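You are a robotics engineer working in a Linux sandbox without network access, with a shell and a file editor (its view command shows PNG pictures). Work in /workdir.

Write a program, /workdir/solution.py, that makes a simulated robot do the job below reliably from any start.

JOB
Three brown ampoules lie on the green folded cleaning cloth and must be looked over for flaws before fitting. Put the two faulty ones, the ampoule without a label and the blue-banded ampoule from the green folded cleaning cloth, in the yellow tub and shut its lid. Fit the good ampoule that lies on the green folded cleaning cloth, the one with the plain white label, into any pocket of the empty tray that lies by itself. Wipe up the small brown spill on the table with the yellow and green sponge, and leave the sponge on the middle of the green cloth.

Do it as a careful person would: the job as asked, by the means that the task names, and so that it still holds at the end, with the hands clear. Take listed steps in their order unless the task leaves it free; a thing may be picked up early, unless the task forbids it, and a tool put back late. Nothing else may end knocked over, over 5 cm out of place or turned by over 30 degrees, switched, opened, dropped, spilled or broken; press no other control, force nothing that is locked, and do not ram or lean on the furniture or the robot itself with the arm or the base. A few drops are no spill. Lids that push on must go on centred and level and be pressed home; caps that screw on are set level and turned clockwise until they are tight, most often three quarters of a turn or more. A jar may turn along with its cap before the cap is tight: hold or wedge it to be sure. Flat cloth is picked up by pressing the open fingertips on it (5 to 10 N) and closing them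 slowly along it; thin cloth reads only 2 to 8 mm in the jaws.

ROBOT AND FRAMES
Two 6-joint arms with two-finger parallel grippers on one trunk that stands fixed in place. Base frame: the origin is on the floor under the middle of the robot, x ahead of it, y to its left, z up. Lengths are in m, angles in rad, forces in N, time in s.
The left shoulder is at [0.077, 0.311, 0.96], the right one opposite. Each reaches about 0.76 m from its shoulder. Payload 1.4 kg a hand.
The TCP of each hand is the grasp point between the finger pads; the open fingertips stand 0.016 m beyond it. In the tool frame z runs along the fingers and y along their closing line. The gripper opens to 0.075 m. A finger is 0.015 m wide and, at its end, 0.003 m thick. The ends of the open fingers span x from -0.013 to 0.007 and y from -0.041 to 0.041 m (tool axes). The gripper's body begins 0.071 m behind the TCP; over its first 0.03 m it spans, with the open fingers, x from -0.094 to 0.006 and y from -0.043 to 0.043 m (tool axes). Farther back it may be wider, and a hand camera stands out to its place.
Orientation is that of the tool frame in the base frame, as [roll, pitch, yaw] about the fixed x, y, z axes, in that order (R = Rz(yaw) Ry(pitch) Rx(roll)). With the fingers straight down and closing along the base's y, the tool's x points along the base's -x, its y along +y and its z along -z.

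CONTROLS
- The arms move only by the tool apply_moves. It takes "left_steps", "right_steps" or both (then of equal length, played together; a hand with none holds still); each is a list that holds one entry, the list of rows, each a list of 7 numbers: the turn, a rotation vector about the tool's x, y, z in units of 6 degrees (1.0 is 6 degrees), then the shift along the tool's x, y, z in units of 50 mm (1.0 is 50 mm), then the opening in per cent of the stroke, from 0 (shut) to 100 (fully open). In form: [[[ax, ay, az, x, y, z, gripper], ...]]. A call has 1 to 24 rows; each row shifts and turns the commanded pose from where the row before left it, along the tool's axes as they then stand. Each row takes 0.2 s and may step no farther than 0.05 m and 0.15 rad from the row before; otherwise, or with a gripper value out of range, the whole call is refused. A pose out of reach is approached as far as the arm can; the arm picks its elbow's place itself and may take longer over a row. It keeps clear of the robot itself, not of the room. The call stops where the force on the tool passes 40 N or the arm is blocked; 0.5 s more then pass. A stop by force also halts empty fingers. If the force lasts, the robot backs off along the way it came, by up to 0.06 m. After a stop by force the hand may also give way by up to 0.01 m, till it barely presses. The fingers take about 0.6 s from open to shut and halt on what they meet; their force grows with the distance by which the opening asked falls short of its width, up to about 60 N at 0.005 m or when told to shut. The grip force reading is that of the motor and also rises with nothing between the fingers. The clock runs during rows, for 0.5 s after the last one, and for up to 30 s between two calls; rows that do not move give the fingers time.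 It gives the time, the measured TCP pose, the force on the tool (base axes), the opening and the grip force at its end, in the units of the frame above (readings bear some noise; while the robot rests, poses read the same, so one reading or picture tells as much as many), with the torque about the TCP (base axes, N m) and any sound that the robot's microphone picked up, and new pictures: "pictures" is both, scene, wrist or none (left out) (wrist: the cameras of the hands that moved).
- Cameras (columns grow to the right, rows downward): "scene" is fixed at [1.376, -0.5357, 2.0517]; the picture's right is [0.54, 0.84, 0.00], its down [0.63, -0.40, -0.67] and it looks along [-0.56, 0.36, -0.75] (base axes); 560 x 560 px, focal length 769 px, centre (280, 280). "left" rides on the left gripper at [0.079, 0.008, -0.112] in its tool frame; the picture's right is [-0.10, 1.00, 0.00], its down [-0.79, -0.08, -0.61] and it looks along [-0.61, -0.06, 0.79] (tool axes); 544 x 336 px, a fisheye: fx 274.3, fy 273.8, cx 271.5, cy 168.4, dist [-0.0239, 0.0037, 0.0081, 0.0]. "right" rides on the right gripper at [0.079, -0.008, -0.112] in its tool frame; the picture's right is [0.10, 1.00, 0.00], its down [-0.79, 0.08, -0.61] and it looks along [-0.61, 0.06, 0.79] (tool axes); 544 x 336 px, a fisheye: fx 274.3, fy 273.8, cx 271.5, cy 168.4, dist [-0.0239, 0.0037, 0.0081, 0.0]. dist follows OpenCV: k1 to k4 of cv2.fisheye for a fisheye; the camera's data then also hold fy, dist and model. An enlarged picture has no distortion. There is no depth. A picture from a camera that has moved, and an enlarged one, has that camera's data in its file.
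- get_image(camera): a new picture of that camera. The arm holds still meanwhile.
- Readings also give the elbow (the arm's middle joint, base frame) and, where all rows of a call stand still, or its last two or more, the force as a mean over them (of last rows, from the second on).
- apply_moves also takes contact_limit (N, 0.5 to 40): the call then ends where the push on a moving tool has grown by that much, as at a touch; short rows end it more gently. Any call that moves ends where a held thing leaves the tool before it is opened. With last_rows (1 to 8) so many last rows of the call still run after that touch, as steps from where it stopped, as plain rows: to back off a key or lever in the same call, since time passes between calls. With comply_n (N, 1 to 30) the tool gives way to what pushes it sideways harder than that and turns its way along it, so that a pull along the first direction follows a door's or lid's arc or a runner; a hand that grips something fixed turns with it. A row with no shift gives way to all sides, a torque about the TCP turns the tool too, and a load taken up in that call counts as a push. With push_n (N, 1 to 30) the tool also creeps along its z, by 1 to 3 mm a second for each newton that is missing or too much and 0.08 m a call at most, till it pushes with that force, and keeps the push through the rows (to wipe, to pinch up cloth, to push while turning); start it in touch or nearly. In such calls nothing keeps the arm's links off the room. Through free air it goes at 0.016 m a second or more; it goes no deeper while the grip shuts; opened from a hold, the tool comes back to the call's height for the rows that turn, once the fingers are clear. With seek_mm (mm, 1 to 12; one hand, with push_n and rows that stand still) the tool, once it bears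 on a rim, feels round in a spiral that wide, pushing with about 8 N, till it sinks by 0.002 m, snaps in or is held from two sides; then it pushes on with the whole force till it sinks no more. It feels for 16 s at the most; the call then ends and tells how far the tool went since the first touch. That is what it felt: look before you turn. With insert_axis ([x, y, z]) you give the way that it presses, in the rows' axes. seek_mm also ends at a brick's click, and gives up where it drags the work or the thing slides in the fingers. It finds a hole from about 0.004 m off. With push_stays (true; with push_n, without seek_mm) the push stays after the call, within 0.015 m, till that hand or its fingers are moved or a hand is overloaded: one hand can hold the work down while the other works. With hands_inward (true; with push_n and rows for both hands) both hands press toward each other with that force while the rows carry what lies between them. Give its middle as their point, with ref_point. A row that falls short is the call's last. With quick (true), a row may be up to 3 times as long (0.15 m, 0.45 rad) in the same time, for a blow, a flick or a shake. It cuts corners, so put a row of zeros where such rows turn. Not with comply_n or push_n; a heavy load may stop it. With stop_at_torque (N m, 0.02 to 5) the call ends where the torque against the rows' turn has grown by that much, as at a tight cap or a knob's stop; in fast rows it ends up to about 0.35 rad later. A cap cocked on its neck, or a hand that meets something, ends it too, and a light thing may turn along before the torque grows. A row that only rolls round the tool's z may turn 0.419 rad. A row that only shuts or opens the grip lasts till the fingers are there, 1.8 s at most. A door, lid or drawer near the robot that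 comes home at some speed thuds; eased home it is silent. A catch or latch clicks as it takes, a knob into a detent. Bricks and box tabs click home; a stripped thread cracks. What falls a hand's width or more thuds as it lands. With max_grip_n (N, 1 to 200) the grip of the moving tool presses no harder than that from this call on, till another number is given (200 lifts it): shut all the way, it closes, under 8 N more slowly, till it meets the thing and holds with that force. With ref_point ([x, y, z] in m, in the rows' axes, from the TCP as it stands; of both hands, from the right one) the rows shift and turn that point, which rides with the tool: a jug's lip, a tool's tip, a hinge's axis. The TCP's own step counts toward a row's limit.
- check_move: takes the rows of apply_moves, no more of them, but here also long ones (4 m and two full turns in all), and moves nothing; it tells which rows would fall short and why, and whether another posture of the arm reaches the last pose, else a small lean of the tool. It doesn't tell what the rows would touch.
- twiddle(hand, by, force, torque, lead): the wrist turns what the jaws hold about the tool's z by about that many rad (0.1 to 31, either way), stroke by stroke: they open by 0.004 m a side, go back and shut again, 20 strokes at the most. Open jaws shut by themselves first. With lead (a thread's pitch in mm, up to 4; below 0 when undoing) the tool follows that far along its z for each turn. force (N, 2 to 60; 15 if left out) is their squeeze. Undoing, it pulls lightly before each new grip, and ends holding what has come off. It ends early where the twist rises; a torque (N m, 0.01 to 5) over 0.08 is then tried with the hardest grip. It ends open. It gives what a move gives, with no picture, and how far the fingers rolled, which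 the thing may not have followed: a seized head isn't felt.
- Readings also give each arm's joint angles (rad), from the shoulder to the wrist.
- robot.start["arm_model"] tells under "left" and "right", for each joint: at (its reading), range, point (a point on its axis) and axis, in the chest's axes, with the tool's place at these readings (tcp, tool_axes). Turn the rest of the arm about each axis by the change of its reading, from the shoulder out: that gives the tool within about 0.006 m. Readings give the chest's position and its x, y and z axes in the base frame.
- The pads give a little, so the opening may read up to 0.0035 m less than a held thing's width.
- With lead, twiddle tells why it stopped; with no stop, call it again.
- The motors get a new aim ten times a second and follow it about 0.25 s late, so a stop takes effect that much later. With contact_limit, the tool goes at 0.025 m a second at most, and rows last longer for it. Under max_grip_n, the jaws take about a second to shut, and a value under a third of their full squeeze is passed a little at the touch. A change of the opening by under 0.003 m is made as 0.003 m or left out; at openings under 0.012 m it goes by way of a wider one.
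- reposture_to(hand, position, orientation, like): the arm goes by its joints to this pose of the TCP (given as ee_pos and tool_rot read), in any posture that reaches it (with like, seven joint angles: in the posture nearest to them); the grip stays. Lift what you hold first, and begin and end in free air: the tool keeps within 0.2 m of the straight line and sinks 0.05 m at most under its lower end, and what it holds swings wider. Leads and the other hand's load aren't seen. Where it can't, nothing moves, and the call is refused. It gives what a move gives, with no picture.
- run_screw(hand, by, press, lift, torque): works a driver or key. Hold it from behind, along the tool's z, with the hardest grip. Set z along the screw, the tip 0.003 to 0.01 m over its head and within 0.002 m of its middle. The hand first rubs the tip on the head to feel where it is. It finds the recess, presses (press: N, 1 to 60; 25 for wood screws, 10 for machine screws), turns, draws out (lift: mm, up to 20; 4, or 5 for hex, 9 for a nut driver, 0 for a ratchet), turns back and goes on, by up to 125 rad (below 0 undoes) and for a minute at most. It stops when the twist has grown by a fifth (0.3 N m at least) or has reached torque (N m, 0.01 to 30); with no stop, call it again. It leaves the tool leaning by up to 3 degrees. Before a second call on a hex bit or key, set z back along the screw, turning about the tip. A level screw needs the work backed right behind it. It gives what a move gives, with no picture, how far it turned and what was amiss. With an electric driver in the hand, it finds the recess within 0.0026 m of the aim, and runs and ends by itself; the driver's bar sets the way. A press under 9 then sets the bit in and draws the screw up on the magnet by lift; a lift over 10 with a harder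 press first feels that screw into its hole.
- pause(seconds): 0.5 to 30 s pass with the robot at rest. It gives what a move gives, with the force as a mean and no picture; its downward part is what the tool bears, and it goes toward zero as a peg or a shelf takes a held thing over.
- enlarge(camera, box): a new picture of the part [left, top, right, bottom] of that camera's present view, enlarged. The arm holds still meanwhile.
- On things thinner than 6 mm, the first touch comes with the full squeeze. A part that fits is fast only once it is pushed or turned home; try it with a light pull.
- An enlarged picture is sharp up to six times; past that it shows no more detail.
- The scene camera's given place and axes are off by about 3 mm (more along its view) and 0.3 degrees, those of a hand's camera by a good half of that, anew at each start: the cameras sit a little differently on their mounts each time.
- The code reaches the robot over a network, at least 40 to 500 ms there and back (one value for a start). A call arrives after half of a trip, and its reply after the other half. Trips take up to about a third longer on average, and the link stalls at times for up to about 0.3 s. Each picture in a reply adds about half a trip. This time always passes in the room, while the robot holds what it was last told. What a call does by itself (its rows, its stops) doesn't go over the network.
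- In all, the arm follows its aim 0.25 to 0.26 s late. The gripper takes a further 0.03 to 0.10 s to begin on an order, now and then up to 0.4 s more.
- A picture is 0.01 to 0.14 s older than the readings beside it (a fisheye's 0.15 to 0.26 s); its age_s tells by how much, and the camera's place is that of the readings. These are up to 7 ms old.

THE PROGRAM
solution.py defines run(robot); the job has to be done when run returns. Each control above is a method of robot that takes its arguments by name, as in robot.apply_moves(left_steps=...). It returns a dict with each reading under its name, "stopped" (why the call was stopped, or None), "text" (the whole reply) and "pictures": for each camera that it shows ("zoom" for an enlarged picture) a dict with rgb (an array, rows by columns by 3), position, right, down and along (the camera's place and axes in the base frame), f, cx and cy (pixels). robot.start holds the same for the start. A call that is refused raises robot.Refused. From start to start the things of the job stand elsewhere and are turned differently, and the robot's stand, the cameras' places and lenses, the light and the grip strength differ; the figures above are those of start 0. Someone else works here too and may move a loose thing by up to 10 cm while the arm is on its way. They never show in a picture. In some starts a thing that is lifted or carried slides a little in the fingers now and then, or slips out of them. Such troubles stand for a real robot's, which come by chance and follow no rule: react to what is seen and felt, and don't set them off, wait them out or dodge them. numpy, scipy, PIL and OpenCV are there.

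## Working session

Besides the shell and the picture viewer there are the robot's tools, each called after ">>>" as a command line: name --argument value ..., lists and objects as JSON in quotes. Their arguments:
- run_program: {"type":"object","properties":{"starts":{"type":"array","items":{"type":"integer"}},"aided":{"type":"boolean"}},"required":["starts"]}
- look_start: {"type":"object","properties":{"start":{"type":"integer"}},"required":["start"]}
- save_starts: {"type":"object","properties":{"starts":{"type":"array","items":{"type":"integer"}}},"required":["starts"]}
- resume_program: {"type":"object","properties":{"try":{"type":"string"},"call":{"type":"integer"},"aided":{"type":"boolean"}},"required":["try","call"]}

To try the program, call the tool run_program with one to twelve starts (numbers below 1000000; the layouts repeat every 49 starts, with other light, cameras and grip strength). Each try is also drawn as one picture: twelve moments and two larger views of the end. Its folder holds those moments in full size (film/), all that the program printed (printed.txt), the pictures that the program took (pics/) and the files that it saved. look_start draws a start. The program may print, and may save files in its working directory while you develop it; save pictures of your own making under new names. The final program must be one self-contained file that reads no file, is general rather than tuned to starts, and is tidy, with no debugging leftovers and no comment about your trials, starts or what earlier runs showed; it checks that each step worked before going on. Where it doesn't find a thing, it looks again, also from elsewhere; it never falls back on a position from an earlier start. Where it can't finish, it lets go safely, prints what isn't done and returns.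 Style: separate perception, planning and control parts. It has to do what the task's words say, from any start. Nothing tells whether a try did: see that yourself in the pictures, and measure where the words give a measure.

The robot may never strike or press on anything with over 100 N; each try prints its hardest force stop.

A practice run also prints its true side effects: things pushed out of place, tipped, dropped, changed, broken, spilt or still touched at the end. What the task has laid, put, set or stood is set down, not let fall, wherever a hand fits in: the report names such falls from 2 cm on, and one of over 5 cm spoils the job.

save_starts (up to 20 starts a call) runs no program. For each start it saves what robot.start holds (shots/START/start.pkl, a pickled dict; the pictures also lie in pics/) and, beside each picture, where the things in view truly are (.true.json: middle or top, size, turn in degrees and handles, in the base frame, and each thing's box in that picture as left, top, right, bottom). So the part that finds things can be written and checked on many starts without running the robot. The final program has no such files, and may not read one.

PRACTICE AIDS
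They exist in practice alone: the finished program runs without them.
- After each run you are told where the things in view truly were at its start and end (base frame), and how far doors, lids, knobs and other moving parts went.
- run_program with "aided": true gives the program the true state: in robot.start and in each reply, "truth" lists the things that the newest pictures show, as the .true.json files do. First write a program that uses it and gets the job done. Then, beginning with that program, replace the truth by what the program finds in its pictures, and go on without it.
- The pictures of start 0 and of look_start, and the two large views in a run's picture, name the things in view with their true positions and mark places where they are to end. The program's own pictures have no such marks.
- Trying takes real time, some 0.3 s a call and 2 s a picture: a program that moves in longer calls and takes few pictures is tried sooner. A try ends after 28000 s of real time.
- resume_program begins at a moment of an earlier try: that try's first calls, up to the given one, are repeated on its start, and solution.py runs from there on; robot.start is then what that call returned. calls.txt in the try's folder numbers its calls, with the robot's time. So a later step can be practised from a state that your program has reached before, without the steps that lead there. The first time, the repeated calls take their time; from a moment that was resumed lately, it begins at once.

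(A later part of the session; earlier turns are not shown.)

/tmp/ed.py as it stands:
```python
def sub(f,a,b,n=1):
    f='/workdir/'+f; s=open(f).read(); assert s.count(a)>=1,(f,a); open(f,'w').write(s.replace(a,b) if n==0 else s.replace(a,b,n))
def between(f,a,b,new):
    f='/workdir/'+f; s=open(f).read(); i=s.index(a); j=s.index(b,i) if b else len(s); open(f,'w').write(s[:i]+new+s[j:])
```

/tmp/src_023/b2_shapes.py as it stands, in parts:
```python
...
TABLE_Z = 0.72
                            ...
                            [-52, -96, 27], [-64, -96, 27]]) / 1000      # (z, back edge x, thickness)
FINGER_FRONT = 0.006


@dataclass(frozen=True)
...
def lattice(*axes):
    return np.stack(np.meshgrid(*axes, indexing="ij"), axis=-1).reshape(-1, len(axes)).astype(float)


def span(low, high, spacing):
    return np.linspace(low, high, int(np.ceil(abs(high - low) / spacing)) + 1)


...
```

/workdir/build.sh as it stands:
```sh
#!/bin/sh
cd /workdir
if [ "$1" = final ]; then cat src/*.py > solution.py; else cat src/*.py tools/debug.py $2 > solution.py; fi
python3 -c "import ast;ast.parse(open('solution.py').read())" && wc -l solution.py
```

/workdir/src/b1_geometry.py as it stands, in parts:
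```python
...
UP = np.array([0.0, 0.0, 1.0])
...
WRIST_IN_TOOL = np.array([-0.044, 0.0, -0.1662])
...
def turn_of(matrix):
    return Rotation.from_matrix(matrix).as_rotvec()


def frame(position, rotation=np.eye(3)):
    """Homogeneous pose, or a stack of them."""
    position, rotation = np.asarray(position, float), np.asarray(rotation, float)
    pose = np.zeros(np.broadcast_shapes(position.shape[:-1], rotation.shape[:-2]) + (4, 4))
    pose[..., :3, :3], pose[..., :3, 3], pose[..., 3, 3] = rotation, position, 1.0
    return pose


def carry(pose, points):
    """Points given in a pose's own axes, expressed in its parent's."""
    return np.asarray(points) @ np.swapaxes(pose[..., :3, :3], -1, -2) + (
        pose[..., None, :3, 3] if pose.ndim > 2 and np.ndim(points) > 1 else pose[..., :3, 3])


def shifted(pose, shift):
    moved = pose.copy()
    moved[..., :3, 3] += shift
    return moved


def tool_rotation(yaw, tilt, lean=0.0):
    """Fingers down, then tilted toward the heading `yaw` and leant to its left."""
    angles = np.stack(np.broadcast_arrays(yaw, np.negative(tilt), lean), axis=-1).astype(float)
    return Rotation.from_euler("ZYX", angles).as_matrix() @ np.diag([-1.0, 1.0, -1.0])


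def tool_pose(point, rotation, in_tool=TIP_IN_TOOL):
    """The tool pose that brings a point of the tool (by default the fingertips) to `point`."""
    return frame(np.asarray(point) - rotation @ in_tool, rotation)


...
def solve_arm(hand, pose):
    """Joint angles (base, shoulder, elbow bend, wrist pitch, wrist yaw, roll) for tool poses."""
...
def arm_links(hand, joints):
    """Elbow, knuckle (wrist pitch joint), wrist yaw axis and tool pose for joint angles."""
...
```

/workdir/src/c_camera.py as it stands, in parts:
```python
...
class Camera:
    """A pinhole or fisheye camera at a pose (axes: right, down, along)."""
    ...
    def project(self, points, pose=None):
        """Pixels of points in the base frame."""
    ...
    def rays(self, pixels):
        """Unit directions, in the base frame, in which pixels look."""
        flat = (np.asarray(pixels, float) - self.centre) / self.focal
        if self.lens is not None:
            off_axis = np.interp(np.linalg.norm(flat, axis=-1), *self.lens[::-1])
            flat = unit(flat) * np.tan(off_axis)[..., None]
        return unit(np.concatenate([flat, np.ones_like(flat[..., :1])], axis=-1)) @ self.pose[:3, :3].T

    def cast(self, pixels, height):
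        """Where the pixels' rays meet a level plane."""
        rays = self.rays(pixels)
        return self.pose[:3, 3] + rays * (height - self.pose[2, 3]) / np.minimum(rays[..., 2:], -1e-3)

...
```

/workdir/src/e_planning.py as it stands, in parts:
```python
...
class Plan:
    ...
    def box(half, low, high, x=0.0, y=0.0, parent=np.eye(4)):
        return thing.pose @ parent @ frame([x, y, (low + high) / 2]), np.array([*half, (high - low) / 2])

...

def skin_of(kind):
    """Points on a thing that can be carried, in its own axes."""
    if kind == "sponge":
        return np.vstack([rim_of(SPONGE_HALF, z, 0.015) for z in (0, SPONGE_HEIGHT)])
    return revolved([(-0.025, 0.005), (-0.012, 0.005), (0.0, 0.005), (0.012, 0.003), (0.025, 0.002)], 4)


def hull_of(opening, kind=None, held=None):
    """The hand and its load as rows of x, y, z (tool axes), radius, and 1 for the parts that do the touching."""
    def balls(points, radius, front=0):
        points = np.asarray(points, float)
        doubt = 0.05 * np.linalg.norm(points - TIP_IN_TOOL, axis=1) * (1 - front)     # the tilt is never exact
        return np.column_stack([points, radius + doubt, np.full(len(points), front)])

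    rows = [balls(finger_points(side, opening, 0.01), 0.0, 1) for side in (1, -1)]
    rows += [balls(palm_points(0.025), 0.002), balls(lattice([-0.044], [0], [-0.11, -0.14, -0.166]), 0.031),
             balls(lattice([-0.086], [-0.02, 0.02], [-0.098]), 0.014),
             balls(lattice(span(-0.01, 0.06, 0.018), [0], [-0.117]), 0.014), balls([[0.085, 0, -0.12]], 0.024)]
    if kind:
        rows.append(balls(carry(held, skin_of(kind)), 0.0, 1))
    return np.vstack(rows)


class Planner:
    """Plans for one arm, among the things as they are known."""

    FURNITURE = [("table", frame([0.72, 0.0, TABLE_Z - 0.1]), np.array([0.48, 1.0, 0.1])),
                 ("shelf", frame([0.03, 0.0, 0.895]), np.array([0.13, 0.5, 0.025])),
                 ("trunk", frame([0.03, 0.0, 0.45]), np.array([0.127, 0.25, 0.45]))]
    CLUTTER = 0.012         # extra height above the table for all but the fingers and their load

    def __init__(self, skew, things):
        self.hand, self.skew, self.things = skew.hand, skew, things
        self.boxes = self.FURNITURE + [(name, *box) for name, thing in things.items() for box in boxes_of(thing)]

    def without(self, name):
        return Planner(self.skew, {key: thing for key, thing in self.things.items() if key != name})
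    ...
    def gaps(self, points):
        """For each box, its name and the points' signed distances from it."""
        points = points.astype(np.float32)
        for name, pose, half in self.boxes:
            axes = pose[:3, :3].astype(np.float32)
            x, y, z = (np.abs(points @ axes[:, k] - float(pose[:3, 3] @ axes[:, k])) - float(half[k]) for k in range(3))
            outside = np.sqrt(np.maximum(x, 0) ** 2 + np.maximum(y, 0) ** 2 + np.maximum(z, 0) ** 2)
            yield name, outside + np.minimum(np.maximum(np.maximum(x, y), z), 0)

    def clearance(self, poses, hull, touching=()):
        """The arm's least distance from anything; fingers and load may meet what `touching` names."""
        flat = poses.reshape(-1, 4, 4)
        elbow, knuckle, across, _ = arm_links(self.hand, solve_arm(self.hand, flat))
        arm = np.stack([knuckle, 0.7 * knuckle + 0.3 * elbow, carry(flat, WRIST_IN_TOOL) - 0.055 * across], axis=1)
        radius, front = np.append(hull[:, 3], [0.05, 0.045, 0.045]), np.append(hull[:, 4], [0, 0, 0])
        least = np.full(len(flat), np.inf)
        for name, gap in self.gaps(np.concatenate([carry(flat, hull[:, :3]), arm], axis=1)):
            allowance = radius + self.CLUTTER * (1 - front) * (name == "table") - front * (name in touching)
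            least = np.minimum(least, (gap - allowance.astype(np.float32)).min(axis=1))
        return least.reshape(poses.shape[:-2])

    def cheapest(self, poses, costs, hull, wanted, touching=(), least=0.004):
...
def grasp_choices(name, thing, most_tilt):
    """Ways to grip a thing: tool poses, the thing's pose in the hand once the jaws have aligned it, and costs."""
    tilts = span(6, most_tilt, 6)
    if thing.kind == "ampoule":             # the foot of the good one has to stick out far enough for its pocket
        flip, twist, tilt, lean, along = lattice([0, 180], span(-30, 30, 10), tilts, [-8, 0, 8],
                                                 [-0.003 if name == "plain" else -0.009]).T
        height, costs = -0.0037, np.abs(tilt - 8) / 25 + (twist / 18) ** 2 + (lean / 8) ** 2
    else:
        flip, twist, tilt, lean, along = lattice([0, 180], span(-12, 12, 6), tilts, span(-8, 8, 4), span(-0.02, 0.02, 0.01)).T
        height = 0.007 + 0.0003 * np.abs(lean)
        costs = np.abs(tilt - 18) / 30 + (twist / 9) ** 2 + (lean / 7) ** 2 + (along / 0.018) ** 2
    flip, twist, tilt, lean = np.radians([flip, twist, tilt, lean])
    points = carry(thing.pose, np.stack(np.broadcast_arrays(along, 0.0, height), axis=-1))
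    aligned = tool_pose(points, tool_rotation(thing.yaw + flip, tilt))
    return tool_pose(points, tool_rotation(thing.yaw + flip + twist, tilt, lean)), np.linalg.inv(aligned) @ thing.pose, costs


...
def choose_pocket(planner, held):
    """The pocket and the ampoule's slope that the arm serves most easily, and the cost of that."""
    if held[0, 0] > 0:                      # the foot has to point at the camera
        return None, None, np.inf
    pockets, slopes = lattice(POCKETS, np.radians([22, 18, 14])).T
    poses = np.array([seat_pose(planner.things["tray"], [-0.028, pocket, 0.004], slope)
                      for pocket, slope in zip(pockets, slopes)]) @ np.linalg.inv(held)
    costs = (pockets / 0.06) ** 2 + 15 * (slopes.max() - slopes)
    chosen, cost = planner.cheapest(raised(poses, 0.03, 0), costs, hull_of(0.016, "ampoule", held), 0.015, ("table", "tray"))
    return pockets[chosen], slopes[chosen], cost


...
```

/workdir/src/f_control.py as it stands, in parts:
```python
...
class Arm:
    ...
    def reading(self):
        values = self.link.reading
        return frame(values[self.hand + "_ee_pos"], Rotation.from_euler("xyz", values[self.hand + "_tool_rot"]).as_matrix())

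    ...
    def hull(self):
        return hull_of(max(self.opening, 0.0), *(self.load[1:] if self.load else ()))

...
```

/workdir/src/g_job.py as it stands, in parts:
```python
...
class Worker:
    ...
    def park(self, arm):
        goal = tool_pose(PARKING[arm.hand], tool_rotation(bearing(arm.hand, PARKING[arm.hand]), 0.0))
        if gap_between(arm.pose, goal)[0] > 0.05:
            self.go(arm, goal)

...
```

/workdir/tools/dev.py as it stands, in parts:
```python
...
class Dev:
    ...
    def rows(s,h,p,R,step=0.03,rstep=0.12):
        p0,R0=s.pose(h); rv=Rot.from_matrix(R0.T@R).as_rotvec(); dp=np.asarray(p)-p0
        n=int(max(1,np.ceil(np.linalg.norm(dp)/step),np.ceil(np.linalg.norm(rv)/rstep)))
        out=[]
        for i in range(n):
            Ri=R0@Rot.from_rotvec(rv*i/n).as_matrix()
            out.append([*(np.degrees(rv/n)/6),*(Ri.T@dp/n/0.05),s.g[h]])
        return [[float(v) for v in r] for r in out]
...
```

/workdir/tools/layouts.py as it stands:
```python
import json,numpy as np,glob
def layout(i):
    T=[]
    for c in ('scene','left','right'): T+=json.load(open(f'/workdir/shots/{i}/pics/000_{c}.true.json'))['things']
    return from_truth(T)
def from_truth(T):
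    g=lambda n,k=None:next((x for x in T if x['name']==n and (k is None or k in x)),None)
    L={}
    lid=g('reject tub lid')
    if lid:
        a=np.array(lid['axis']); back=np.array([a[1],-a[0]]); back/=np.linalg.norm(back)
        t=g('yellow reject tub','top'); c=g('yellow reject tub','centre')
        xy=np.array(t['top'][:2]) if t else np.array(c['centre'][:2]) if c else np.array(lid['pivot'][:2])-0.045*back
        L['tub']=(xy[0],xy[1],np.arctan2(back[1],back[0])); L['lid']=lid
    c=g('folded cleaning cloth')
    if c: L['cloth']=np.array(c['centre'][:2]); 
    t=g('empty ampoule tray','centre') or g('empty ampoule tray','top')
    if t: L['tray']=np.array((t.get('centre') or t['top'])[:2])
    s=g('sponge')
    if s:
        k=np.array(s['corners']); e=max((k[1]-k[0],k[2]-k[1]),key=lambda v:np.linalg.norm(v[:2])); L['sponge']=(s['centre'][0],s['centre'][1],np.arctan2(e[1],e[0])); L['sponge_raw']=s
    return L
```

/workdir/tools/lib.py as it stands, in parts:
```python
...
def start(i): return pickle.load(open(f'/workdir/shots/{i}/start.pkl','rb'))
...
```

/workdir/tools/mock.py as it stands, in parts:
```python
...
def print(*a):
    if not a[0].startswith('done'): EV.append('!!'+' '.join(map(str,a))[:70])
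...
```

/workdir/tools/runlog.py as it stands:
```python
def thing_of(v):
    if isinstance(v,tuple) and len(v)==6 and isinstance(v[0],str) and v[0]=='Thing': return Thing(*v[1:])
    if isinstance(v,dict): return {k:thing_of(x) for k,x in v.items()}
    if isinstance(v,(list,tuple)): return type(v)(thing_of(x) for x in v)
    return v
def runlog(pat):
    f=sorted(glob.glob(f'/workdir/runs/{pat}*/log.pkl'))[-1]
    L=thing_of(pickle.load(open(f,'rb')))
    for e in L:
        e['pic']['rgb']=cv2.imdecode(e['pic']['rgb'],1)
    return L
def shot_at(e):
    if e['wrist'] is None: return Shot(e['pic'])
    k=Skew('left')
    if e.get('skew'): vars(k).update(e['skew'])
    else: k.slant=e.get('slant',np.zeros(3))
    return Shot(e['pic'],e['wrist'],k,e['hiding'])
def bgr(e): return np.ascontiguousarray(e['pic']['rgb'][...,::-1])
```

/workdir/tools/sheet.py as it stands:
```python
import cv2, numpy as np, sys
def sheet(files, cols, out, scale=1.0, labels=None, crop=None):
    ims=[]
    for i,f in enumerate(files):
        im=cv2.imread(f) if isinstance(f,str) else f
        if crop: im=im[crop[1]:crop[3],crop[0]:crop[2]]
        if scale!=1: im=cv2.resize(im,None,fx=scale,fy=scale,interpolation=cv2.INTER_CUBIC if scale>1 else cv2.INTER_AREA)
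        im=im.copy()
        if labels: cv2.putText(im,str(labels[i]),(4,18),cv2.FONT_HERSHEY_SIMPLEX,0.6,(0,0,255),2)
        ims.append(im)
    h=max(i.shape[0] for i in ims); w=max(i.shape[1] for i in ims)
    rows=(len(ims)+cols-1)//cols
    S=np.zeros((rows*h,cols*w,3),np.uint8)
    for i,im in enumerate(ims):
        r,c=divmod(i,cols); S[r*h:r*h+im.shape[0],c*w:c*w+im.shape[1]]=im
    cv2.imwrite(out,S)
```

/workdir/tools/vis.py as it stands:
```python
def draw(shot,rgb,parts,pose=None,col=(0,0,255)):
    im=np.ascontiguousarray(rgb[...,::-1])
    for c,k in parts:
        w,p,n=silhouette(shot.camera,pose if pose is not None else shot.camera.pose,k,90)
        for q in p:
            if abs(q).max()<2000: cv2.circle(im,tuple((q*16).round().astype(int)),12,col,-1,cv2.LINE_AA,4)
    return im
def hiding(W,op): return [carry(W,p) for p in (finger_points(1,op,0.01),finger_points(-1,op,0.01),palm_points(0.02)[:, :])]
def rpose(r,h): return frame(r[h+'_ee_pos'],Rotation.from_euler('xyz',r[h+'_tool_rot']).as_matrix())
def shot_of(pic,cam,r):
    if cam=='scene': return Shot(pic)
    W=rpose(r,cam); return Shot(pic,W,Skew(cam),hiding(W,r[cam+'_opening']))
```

View /workdir/start0/pics/000_scene.png

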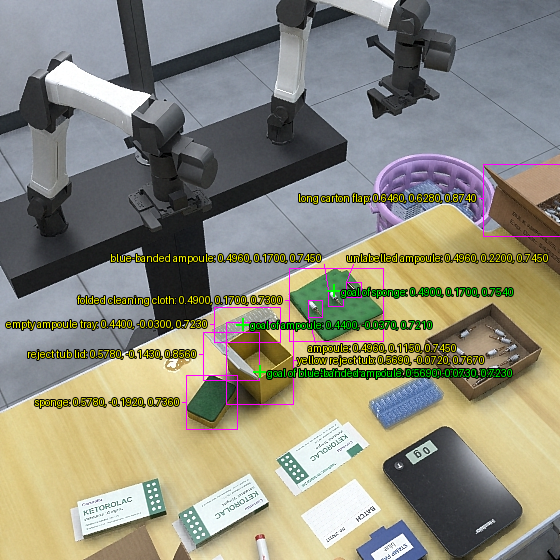

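```bash
cd /workdir && cat > /tmp/o.py <<'E'
exec(open('/workdir/tools/lib.py').read())
ims=[]
for i in (0,34):
    s=start(i); p=s['pictures']['scene']; c=Camera(p); im=np.ascontiguousarray(p['rgb'][...,::-1]); 
    im=(255*(im/255.)**0.5).astype(np.uint8); im=cv2.resize(im,None,fx=2,fy=2)
    for name,pose,half in Planner.FURNITURE[1:]+[('p',frame([0.0,0,0.45]),np.array([0.06,0.06,0.42]))]:
        P=lattice([-1,1],[-1,1],[-1,1]); px=(c.project(carry(pose,P*half))*2).astype(int)
        for a in range(8):
            for b in range(a):
                if np.abs(P[a]-P[b]).sum()==2: cv2.line(im,tuple(px[a]),tuple(px[b]),{'shelf':(0,0,255),'trunk':(0,255,0),'p':(255,0,0)}[name],1)
    ims.append(im[100:800,:800])
cv2.imwrite('/tmp/v.png',np.hstack(ims))
E
python3 /tmp/o.py
```

```text
(no output)
```

View /tmp/v.png

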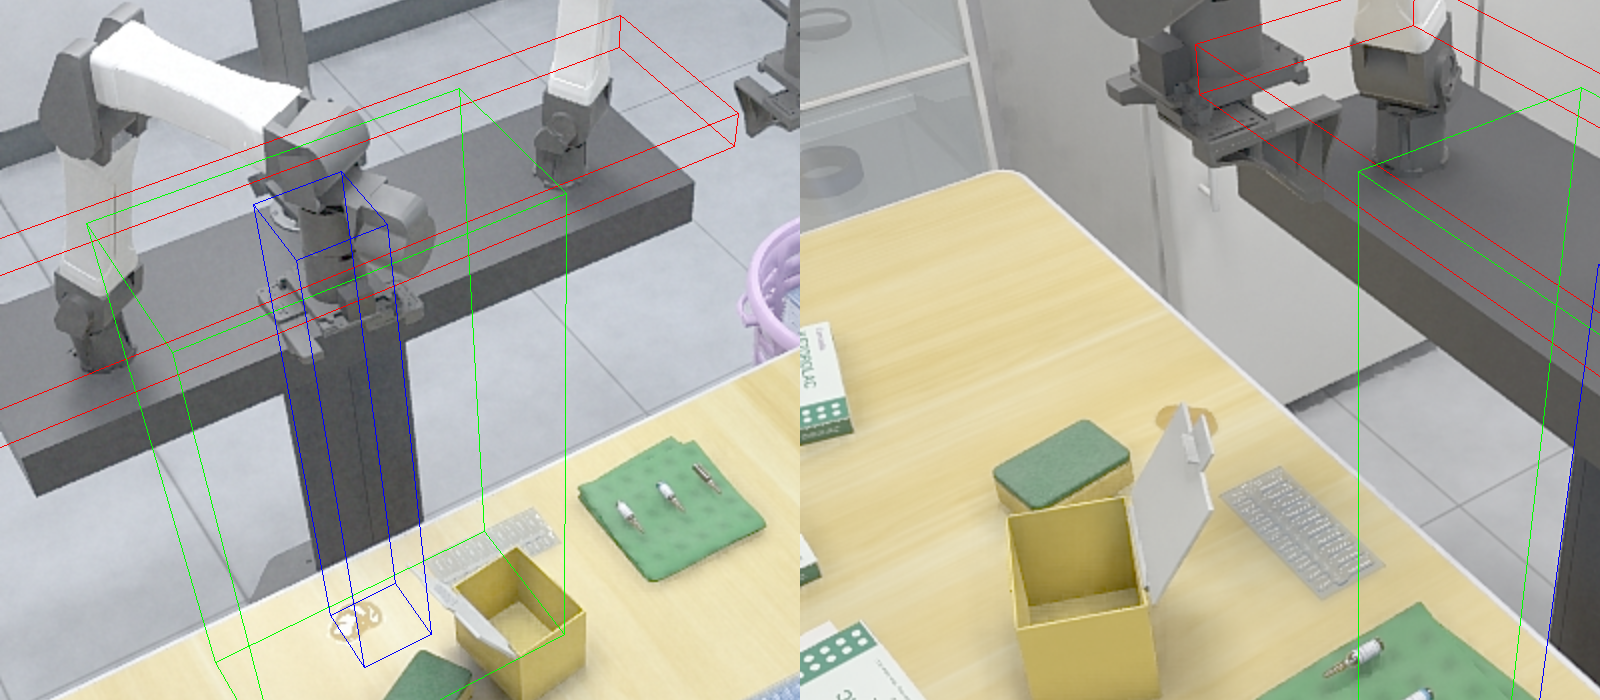

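```bash
cd /workdir && cat > /tmp/o2.py <<'E'
exec(open('/workdir/tools/lib.py').read())
C={i:Camera(start(i)['pictures']['scene']) for i in (0,34)}
def tri(obs):
    A=np.zeros((3,3));b=np.zeros(3)
    for i,(u,v) in obs:
        c=C[i]; d=c.rays([u/2,(v+100)/2]); M=np.eye(3)-np.outer(d,d); A+=M;b+=M@c.pose[:3,3]
    return np.linalg.solve(A,b)
print(tri([(0,(22,460)),(34,(437,172))]),tri([(0,(37,495)),(34,(438,196))]))
p=tri([(0,(22,460)),(34,(437,172))])
print(C[0].cast([693/2,141],p[2]))
print({tuple(np.round(start(i)['chest position'],3)) for i in range(49)})
ims=[]
for i in (0,34,5,12):
    s=start(i); p=s['pictures']['scene']; c=Camera(p); im=np.ascontiguousarray(p['rgb'][...,::-1]); 
    im=(255*(im/255.)**0.5).astype(np.uint8)
    for name,pose,half in [('shelf',frame([0.04,0,0.825]),np.array([0.1,0.42,0.025])),('p',frame([0.0,0,0.4]),np.array([0.07,0.07,0.4]))]:
        P=lattice([-1,1],[-1,1],[-1,1]); px=(c.project(carry(pose,P*half))).astype(int)
        for a in range(8):
            for b in range(a):
                if np.abs(P[a]-P[b]).sum()==2: cv2.line(im,tuple(px[a]),tuple(px[b]),{'shelf':(0,0,255),'trunk':(0,255,0),'p':(255,0,0)}[name],1)
    ims.append(im[:400])
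cv2.imwrite('/tmp/v.png',np.vstack([np.hstack(ims[:2]),np.hstack(ims[2:])]))
E
python3 /tmp/o2.py
```

```text
[ 0.1581 -0.4326  0.8253] [ 0.1659 -0.4331  0.7912]
[0.1445 0.4501 0.8253]
{(np.float64(-0.0), np.float64(-0.0), np.float64(0.96))}
```

View /tmp/v.png

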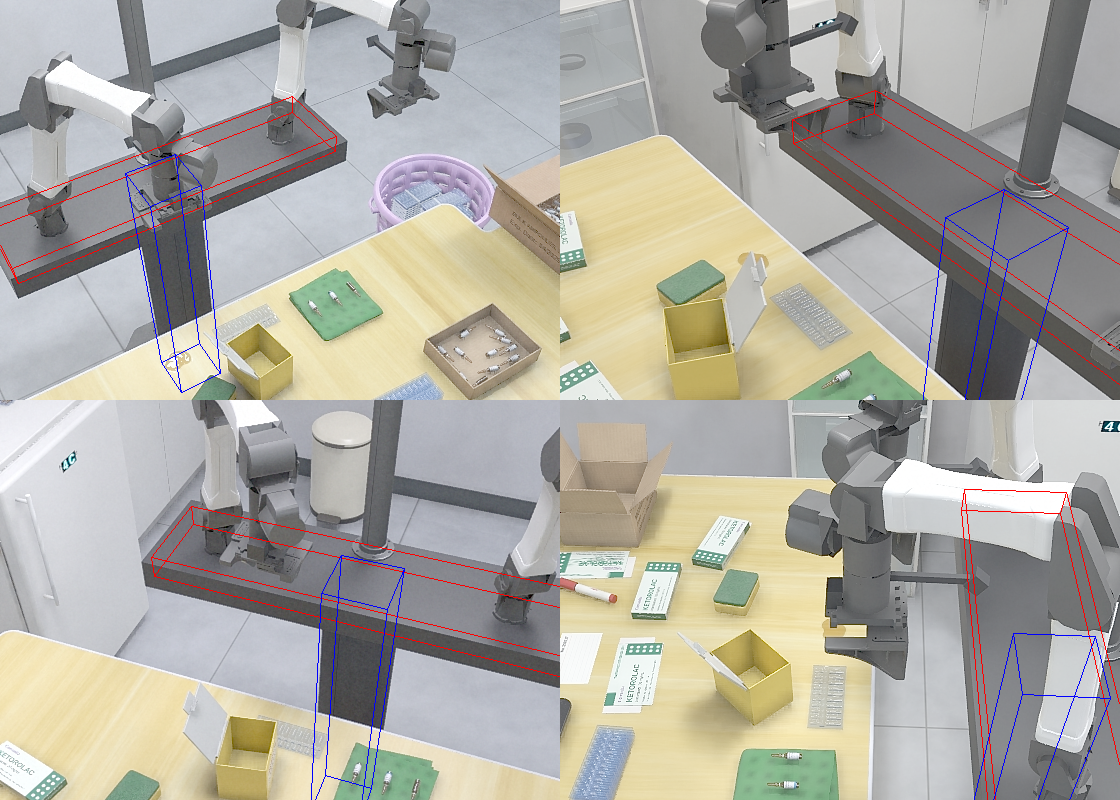

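```bash
cd /workdir && cat > /tmp/o2.py <<'E'
exec(open('/workdir/tools/lib.py').read())
ims=[]
for i in (0,34,5,12,7,20):
    s=start(i); p=s['pictures']['scene']; c=Camera(p); im=np.ascontiguousarray(p['rgb'][...,::-1]); print(c.pose[:3,3])
    im=(255*(im/255.)**0.6).astype(np.uint8)
    for name,pose,half in [('shelf',frame([0.03,0,0.805]),np.array([0.12,0.44,0.02]))]:
        P=lattice([-1,1],[-1,1],[-1,1]); px=(c.project(carry(pose,P*half))).round().astype(int)
        for a in range(8):
            for b in range(a):
                if np.abs(P[a]-P[b]).sum()==2: 
                    for t in np.linspace(0,1,int(np.linalg.norm(px[a]-px[b])/8)+2): cv2.circle(im,tuple((px[a]*t+px[b]*(1-t)).round().astype(int)),1,(0,0,255),-1)
    ims.append(im[:480])
cv2.imwrite('/tmp/v.png',np.vstack([np.hstack(ims[:3]),np.hstack(ims[3:])]))
E
python3 /tmp/o2.py
```

```text
[ 1.376  -0.5357  2.0517]
[0.7667 0.5708 1.48  ]
[1.2474 0.2739 1.8272]
[0.3211 0.8874 1.7321]
[1.1472 0.4551 1.3408]
[ 0.7905 -0.5869  1.4258]
```

View /tmp/v.png

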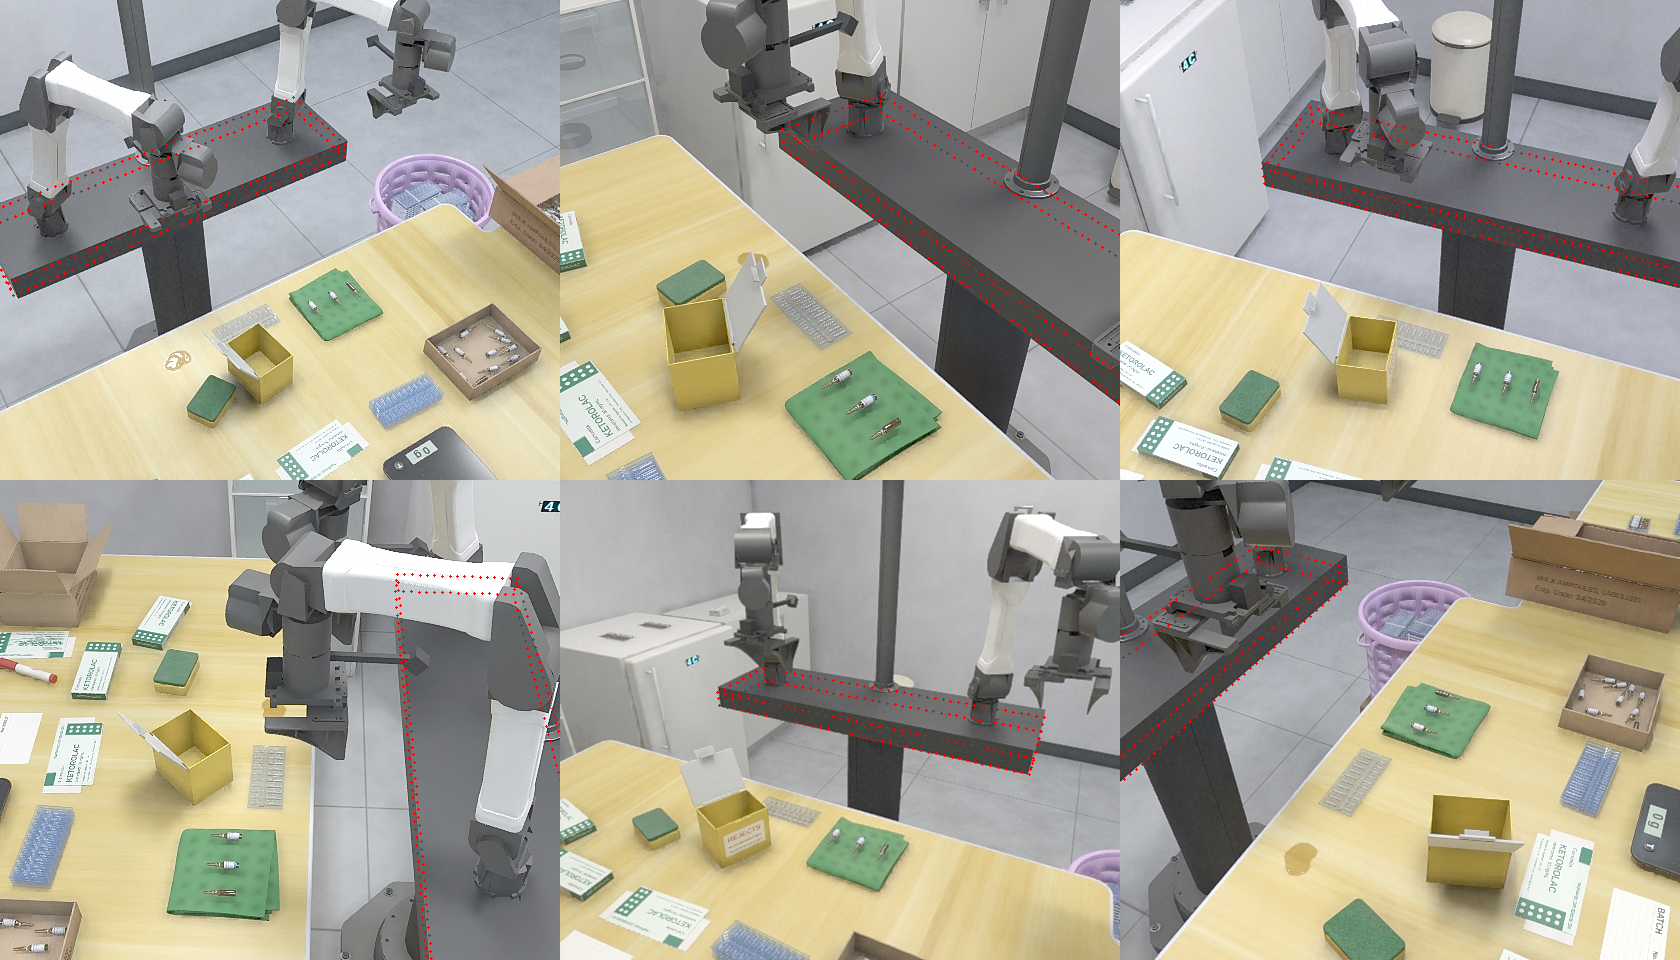

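```bash
cd /workdir && python3 - <<'E'
exec(open('/tmp/ed.py').read())
sub('src/e_planning.py','''                 ("shelf", frame([0.03, 0.0, 0.895]), np.array([0.13, 0.5, 0.025])),
                 ("trunk", frame([0.03, 0.0, 0.45]), np.array([0.127, 0.25, 0.45]))]''',
'''                 ("beam", frame([0.035, 0.0, 0.807]), np.array([0.12, 0.44, 0.022])),
                 ("shoulders", frame([0.03, 0.0, 0.9]), np.array([0.08, 0.35, 0.08]))]''')
E
cat /tmp/ed.py
cat > /tmp/x.py <<'E'
def MAIN(job):
    arm=job.arms['left']; job.park(job.arms['right'])
    for y in (-0.08,0.02):
      for tilt in (30,26):
        goal=lambda x: tool_pose([x,y,0.728],tool_rotation(0,np.radians(tilt)))
        for x in np.arange(0.35,0.27,-0.005):
            a=arm.reading; rows=[]
            for g in (shifted(goal(0.36),0.15*UP),goal(0.36),goal(x)):
                st=np.linalg.inv(a)@g; a=g
                rows.append([*(np.degrees(turn_of(st[:3,:3]))/6),*(st[:3,3]/0.05),20])
            r=job.link.robot.check_move(left_steps=[np.array(rows).tolist()])
            cam=carry(goal(x),[0.085,0,-0.12])
            t=r['text'].replace('\n',' ')
            if x>0.349 or 'short' in t or 'robot' in t:
                print(y,tilt,round(x,3),cam.round(3),t[:330])
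                if x<0.349: break
E
./build.sh dev /tmp/x.py
```

```text
def sub(f,a,b,n=1):
    f='/workdir/'+f; s=open(f).read(); assert s.count(a)>=1,(f,a); open(f,'w').write(s.replace(a,b) if n==0 else s.replace(a,b,n))
def between(f,a,b,new):
    f='/workdir/'+f; s=open(f).read(); i=s.index(a); j=s.index(b,i) if b else len(s); open(f,'w').write(s[:i]+new+s[j:])
1977 solution.py
```

>>> run_program --starts '[34]'

```text
start 34: the program ran to its end; ended at 13 s after 33 calls; force stops 0; side effects: sponge was laid on the spill, not wiped over it; picture: runs/024_start34/film.png
truly, at the start (base frame, m): unlabelled ampoule middle [0.396, 0.17, 0.745], turned -90.0 degrees; yellow reject tub top [0.529, -0.071, 0.723], turned 68.0 degrees; blue-banded ampoule middle [0.396, 0.12, 0.745], turned -90.0 degrees; reject tub lid middle [0.464, -0.044, 0.856], turned to 120.2 degrees (shut 0.0, open 125.0); ampoule middle [0.396, 0.065, 0.745], turned -90.0 degrees; empty ampoule tray top [0.34, -0.08, 0.721], turned -90.0 degrees; sponge middle [0.462, -0.236, 0.736]; folded cleaning cloth middle [0.39, 0.12, 0.73], turned -90.0 degrees; empty ampoule tray middle [0.34, -0.08, 0.723], turned -90.0 degrees; long carton flap middle [0.546, 0.578, 0.874], turned to 128.0 degrees (shut 0.0, open 170.0); yellow reject tub middle [0.53, -0.071, 0.767], turned 68.0 degrees; short carton flap middle [0.414, 0.741, 0.824], turned to 3.9 degrees (shut 0.0, open 170.0); ampoule middle [0.508, 0.728, 0.784], turned 27.0 degrees
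truly, at the end (base frame, m): unlabelled ampoule middle [0.396, 0.17, 0.745], turned -90.0 degrees; yellow reject tub top [0.529, -0.071, 0.723], turned 68.0 degrees; blue-banded ampoule middle [0.396, 0.12, 0.745], turned -90.0 degrees; reject tub lid middle [0.464, -0.044, 0.856], turned to 120.2 degrees (shut 0.0, open 125.0); ampoule middle [0.396, 0.065, 0.745], turned -90.0 degrees; empty ampoule tray top [0.34, -0.08, 0.721], turned -90.0 degrees; sponge middle [0.462, -0.236, 0.736]; folded cleaning cloth middle [0.39, 0.12, 0.73], turned -90.0 degrees; long carton flap middle [0.546, 0.578, 0.874], turned to 128.0 degrees (shut 0.0, open 170.0); short carton flap middle [0.414, 0.741, 0.824], turned to 3.9 degrees (shut 0.0, open 170.0); carton side panel middle [0.555, -0.482, 0.73], turned to 1.2 degrees (shut 86.0, open 0.0); carton front panel middle [0.587, -0.49, 0.738], turned to 1.2 degrees (shut 86.0, open 0.0); ampoule middle [0.508, 0.728, 0.784], turned 27.0 degrees; carton end flap middle [0.567, -0.571, 0.721], turned to 90.0 degrees (shut 0.0, open 92.0); carton end flap middle [0.605, -0.418, 0.729], turned to 0.0 degrees (shut 0.0, open 92.0)
truly, parts that move: reject tub lid turns from 0 (shut) to 125 (open) degrees: 120.2 at the start, 120.2 to 120.2 on the way, 120.2 at the end; long carton flap turns from 0 (shut) to 170 (open) degrees: 128 at the start, 128 to 128 on the way, 128 at the end; short carton flap turns from 0 (shut) to 170 (open) degrees: 3.9 at the start, 3.9 to 3.9 on the way, 3.9 at the end; carton side panel turns from 86 (shut) to 0 (open) degrees: 1.2 at the start, 1.2 to 1.2 on the way, 1.2 at the end; carton front panel turns from 86 (shut) to 0 (open) degrees: 1.2 at the start, 1.2 to 1.2 on the way, 1.2 at the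 end; carton end flap turns from 0 (shut) to 92 (open) degrees: 90 at the start, 90 to 90 on the way, 90 at the end; carton end flap turns from 0 (shut) to 92 (open) degrees: 0 at the start, 0 to 0 on the way, 0 at the end
-0.08 30 0.35 [ 0.208 -0.08   0.803] every row is in reach
-0.08 30 0.32 [ 0.178 -0.08   0.803] left hand would fall short: row 3 (row 3: the arm would meet the robot's body; short by 0.004 m and 0.0 rad; no clear posture reaches the last pose from here; it does with the tool turned by [-0.227, 0.0, -0.122] rad about the base axes)
-0.08 26 0.35 [ 0.214 -0.08   0.813] every row is in reach
-0.08 26 0.31 [ 0.174 -0.08   0.813] left hand would fall short: row 3 (row 3: the arm would meet the robot's body; short by 0.006 m and 0.0 rad; no clear posture reaches the last pose from here; it does with the tool turned by [-0.175, 0.192, -0.087] rad about the base axes)
0.02 30 0.35 [0.208 0.02  0.803] every row is in reach
0.02 30 0.315 [0.173 0.02  0.803] left hand would fall short: row 3 (row 3: the arm would meet the robot's body; short by 0.008 m and 0.0 rad; no clear posture reaches the last pose from here; it does with the tool turned by [-0.157, 0.192, -0.087] rad about the base axes)
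0.02 26 0.35 [0.214 0.02  0.813] every row is in reach
0.02 26 0.315 [0.179 0.02  0.813] left hand would fall short: row 3 (row 3: the arm would meet the robot's body; short by 0.004 m and 0.0 rad; no clear posture reaches the last pose from here; it does with the tool turned by [-0.227, 0.0, -0.122] rad about the base axes)
```

```bash
cd /workdir && python3 - <<'E'
exec(open('/tmp/ed.py').read())
f='src/e_planning.py'
between(f,'        flat = poses.reshape(-1, 4, 4)\n        elbow, knuckle','        return least.reshape(poses.shape[:-2])','''        flat = poses.reshape(-1, 4, 4)
        elbow, knuckle, across, _ = arm_links(self.hand, solve_arm(self.hand, flat))
        arm = np.stack([knuckle, 0.7 * knuckle + 0.3 * elbow, carry(flat, WRIST_IN_TOOL) - 0.055 * across], axis=1)
        radius, front = np.append(hull[:, 3], [0.05, 0.045, 0.045]), np.append(hull[:, 4], [0, 0, 0])
        housing = carry(self.skew.reading(flat), HOUSING_IN_TOOL)      # the robot shuns its beam by its own readings
        least = box_gap(housing, *self.BEAM) - HOUSING_RADIUS
        for name, gap in self.gaps(np.concatenate([carry(flat, hull[:, :3]), arm], axis=1)):
            allowance = radius + self.CLUTTER * (1 - front) * (name == "table") - front * (name in touching)
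            least = np.minimum(least, (gap - allowance.astype(np.float32)).min(axis=1))
''')
between(f,'''        points = points.astype(np.float32)
        for name, pose, half in self.boxes:''','''    def clearance(self''','''        points = points.astype(np.float32)
        return ((name, box_gap(points, pose, half)) for name, pose, half in self.boxes)

''')
sub(f,'''def skin_of(kind):''','''def box_gap(points, pose, half):
    """Signed distances of points from a box."""
    axes, middle = pose[:3, :3].astype(points.dtype), pose[:3, 3] @ pose[:3, :3]
    x, y, z = (np.abs(points @ axes[:, k] - float(middle[k])) - float(half[k]) for k in range(3))
    outside = np.sqrt(np.maximum(x, 0) ** 2 + np.maximum(y, 0) ** 2 + np.maximum(z, 0) ** 2)
    return outside + np.minimum(np.maximum(np.maximum(x, y), z), 0)


def skin_of(kind):''')
sub(f,'''    FURNITURE = [("table", frame([0.72, 0.0, TABLE_Z - 0.1]), np.array([0.48, 1.0, 0.1])),
                 ("beam", frame([0.035, 0.0, 0.807]), np.array([0.12, 0.44, 0.022])),
''','''    BEAM = frame([0.035, 0.0, 0.807]), np.array([0.12, 0.44, 0.022])       # the arms stand on it
    FURNITURE = [("table", frame([0.72, 0.0, TABLE_Z - 0.1]), np.array([0.48, 1.0, 0.1])), ("beam", *BEAM),
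''')
sub(f,"balls([[0.085, 0, -0.12]], 0.024)]","balls([HOUSING_IN_TOOL], HOUSING_RADIUS - 0.003)]")
sub('src/b2_shapes.py',"FINGER_FRONT = 0.006\n","FINGER_FRONT = 0.006\nHOUSING_IN_TOOL, HOUSING_RADIUS = np.array([0.085, 0.0, -0.12]), 0.027      # of the hand's camera\n")
sub(f,'''    tilts = span(6, most_tilt, 6)
    if thing.kind == "ampoule":             # the foot of the good one has to stick out far enough for its pocket
        flip, twist, tilt, lean, along = lattice([0, 180], span(-30, 30, 10), tilts, [-8, 0, 8],''','''    tilts = span(0 if name == "plain" else 6, most_tilt, 6)
    if thing.kind == "ampoule":             # the foot of the good one has to stick out far enough for its pocket
        flip, twist, tilt, lean, along = lattice([0, 180], span(-30, 30, 10), tilts, [-8, 0, 8],''')
sub(f,"np.radians([22, 18, 14])","np.radians([22, 19, 16])")
sub(f,"[-0.028, pocket, 0.004]","[-0.024, pocket, 0.004]")
sub(f,"15 * (slopes.max() - slopes)","25 * (slopes.max() - slopes)")
E
(python3 tools/mock.py "[3,13,26,34,47,52,62,75,83,96,101,111,124,132,145]" ) 2>&1 | cut -c1-150
```

```text
3 (3) baL6 blL6 lR1 lR1 plL0 spR18 LIMIT right -0.05  6s
13 (13) baL6 blL6 lL4 lR2 plL0 spR24 5s
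26 (26) baL6 blL6 lR3 lR2 plL0 spR36 5s
34 (34) baR36 blR18 lR1 lR1 plL0 spR18 7s
47 (47) baL6 blL6 lL3 lR2 plL0 spR36 5s
52 (3) baL6 blR18 lR1 lR1 plL0 spR18 LIMIT right -0.05 clear_hands 6s
62 (13) baL6 blL6 lL4 lR2 plR8 spR24 5s
75 (26) baL6 blL6 lR3 lR2 plL0 spR36 5s
83 (34) baR36 blR18 lR1 lR1 plL6 spR18 LIMIT left -0.05 discard 8s
96 (47) baL6 blL6 lL3 lR2 plL0 spR36 5s
101 (3) baL6 blL6 lR1 lR0 plR6 spR18 LIMIT right -0.05 clear_hands 6s
111 (13) baL6 blL6 lL6 lR2 plL6 spR30 5s
124 (26) baL6 blL6 lR3 lR2 plL0 spR36 LIMIT right -0.06 discard 5s
132 (34) baR42 blR24 lR1 lR1 plL6 spR18 7s
145 (47) baL6 blL6 lL3 lL2 plL0 spR36 5s
```

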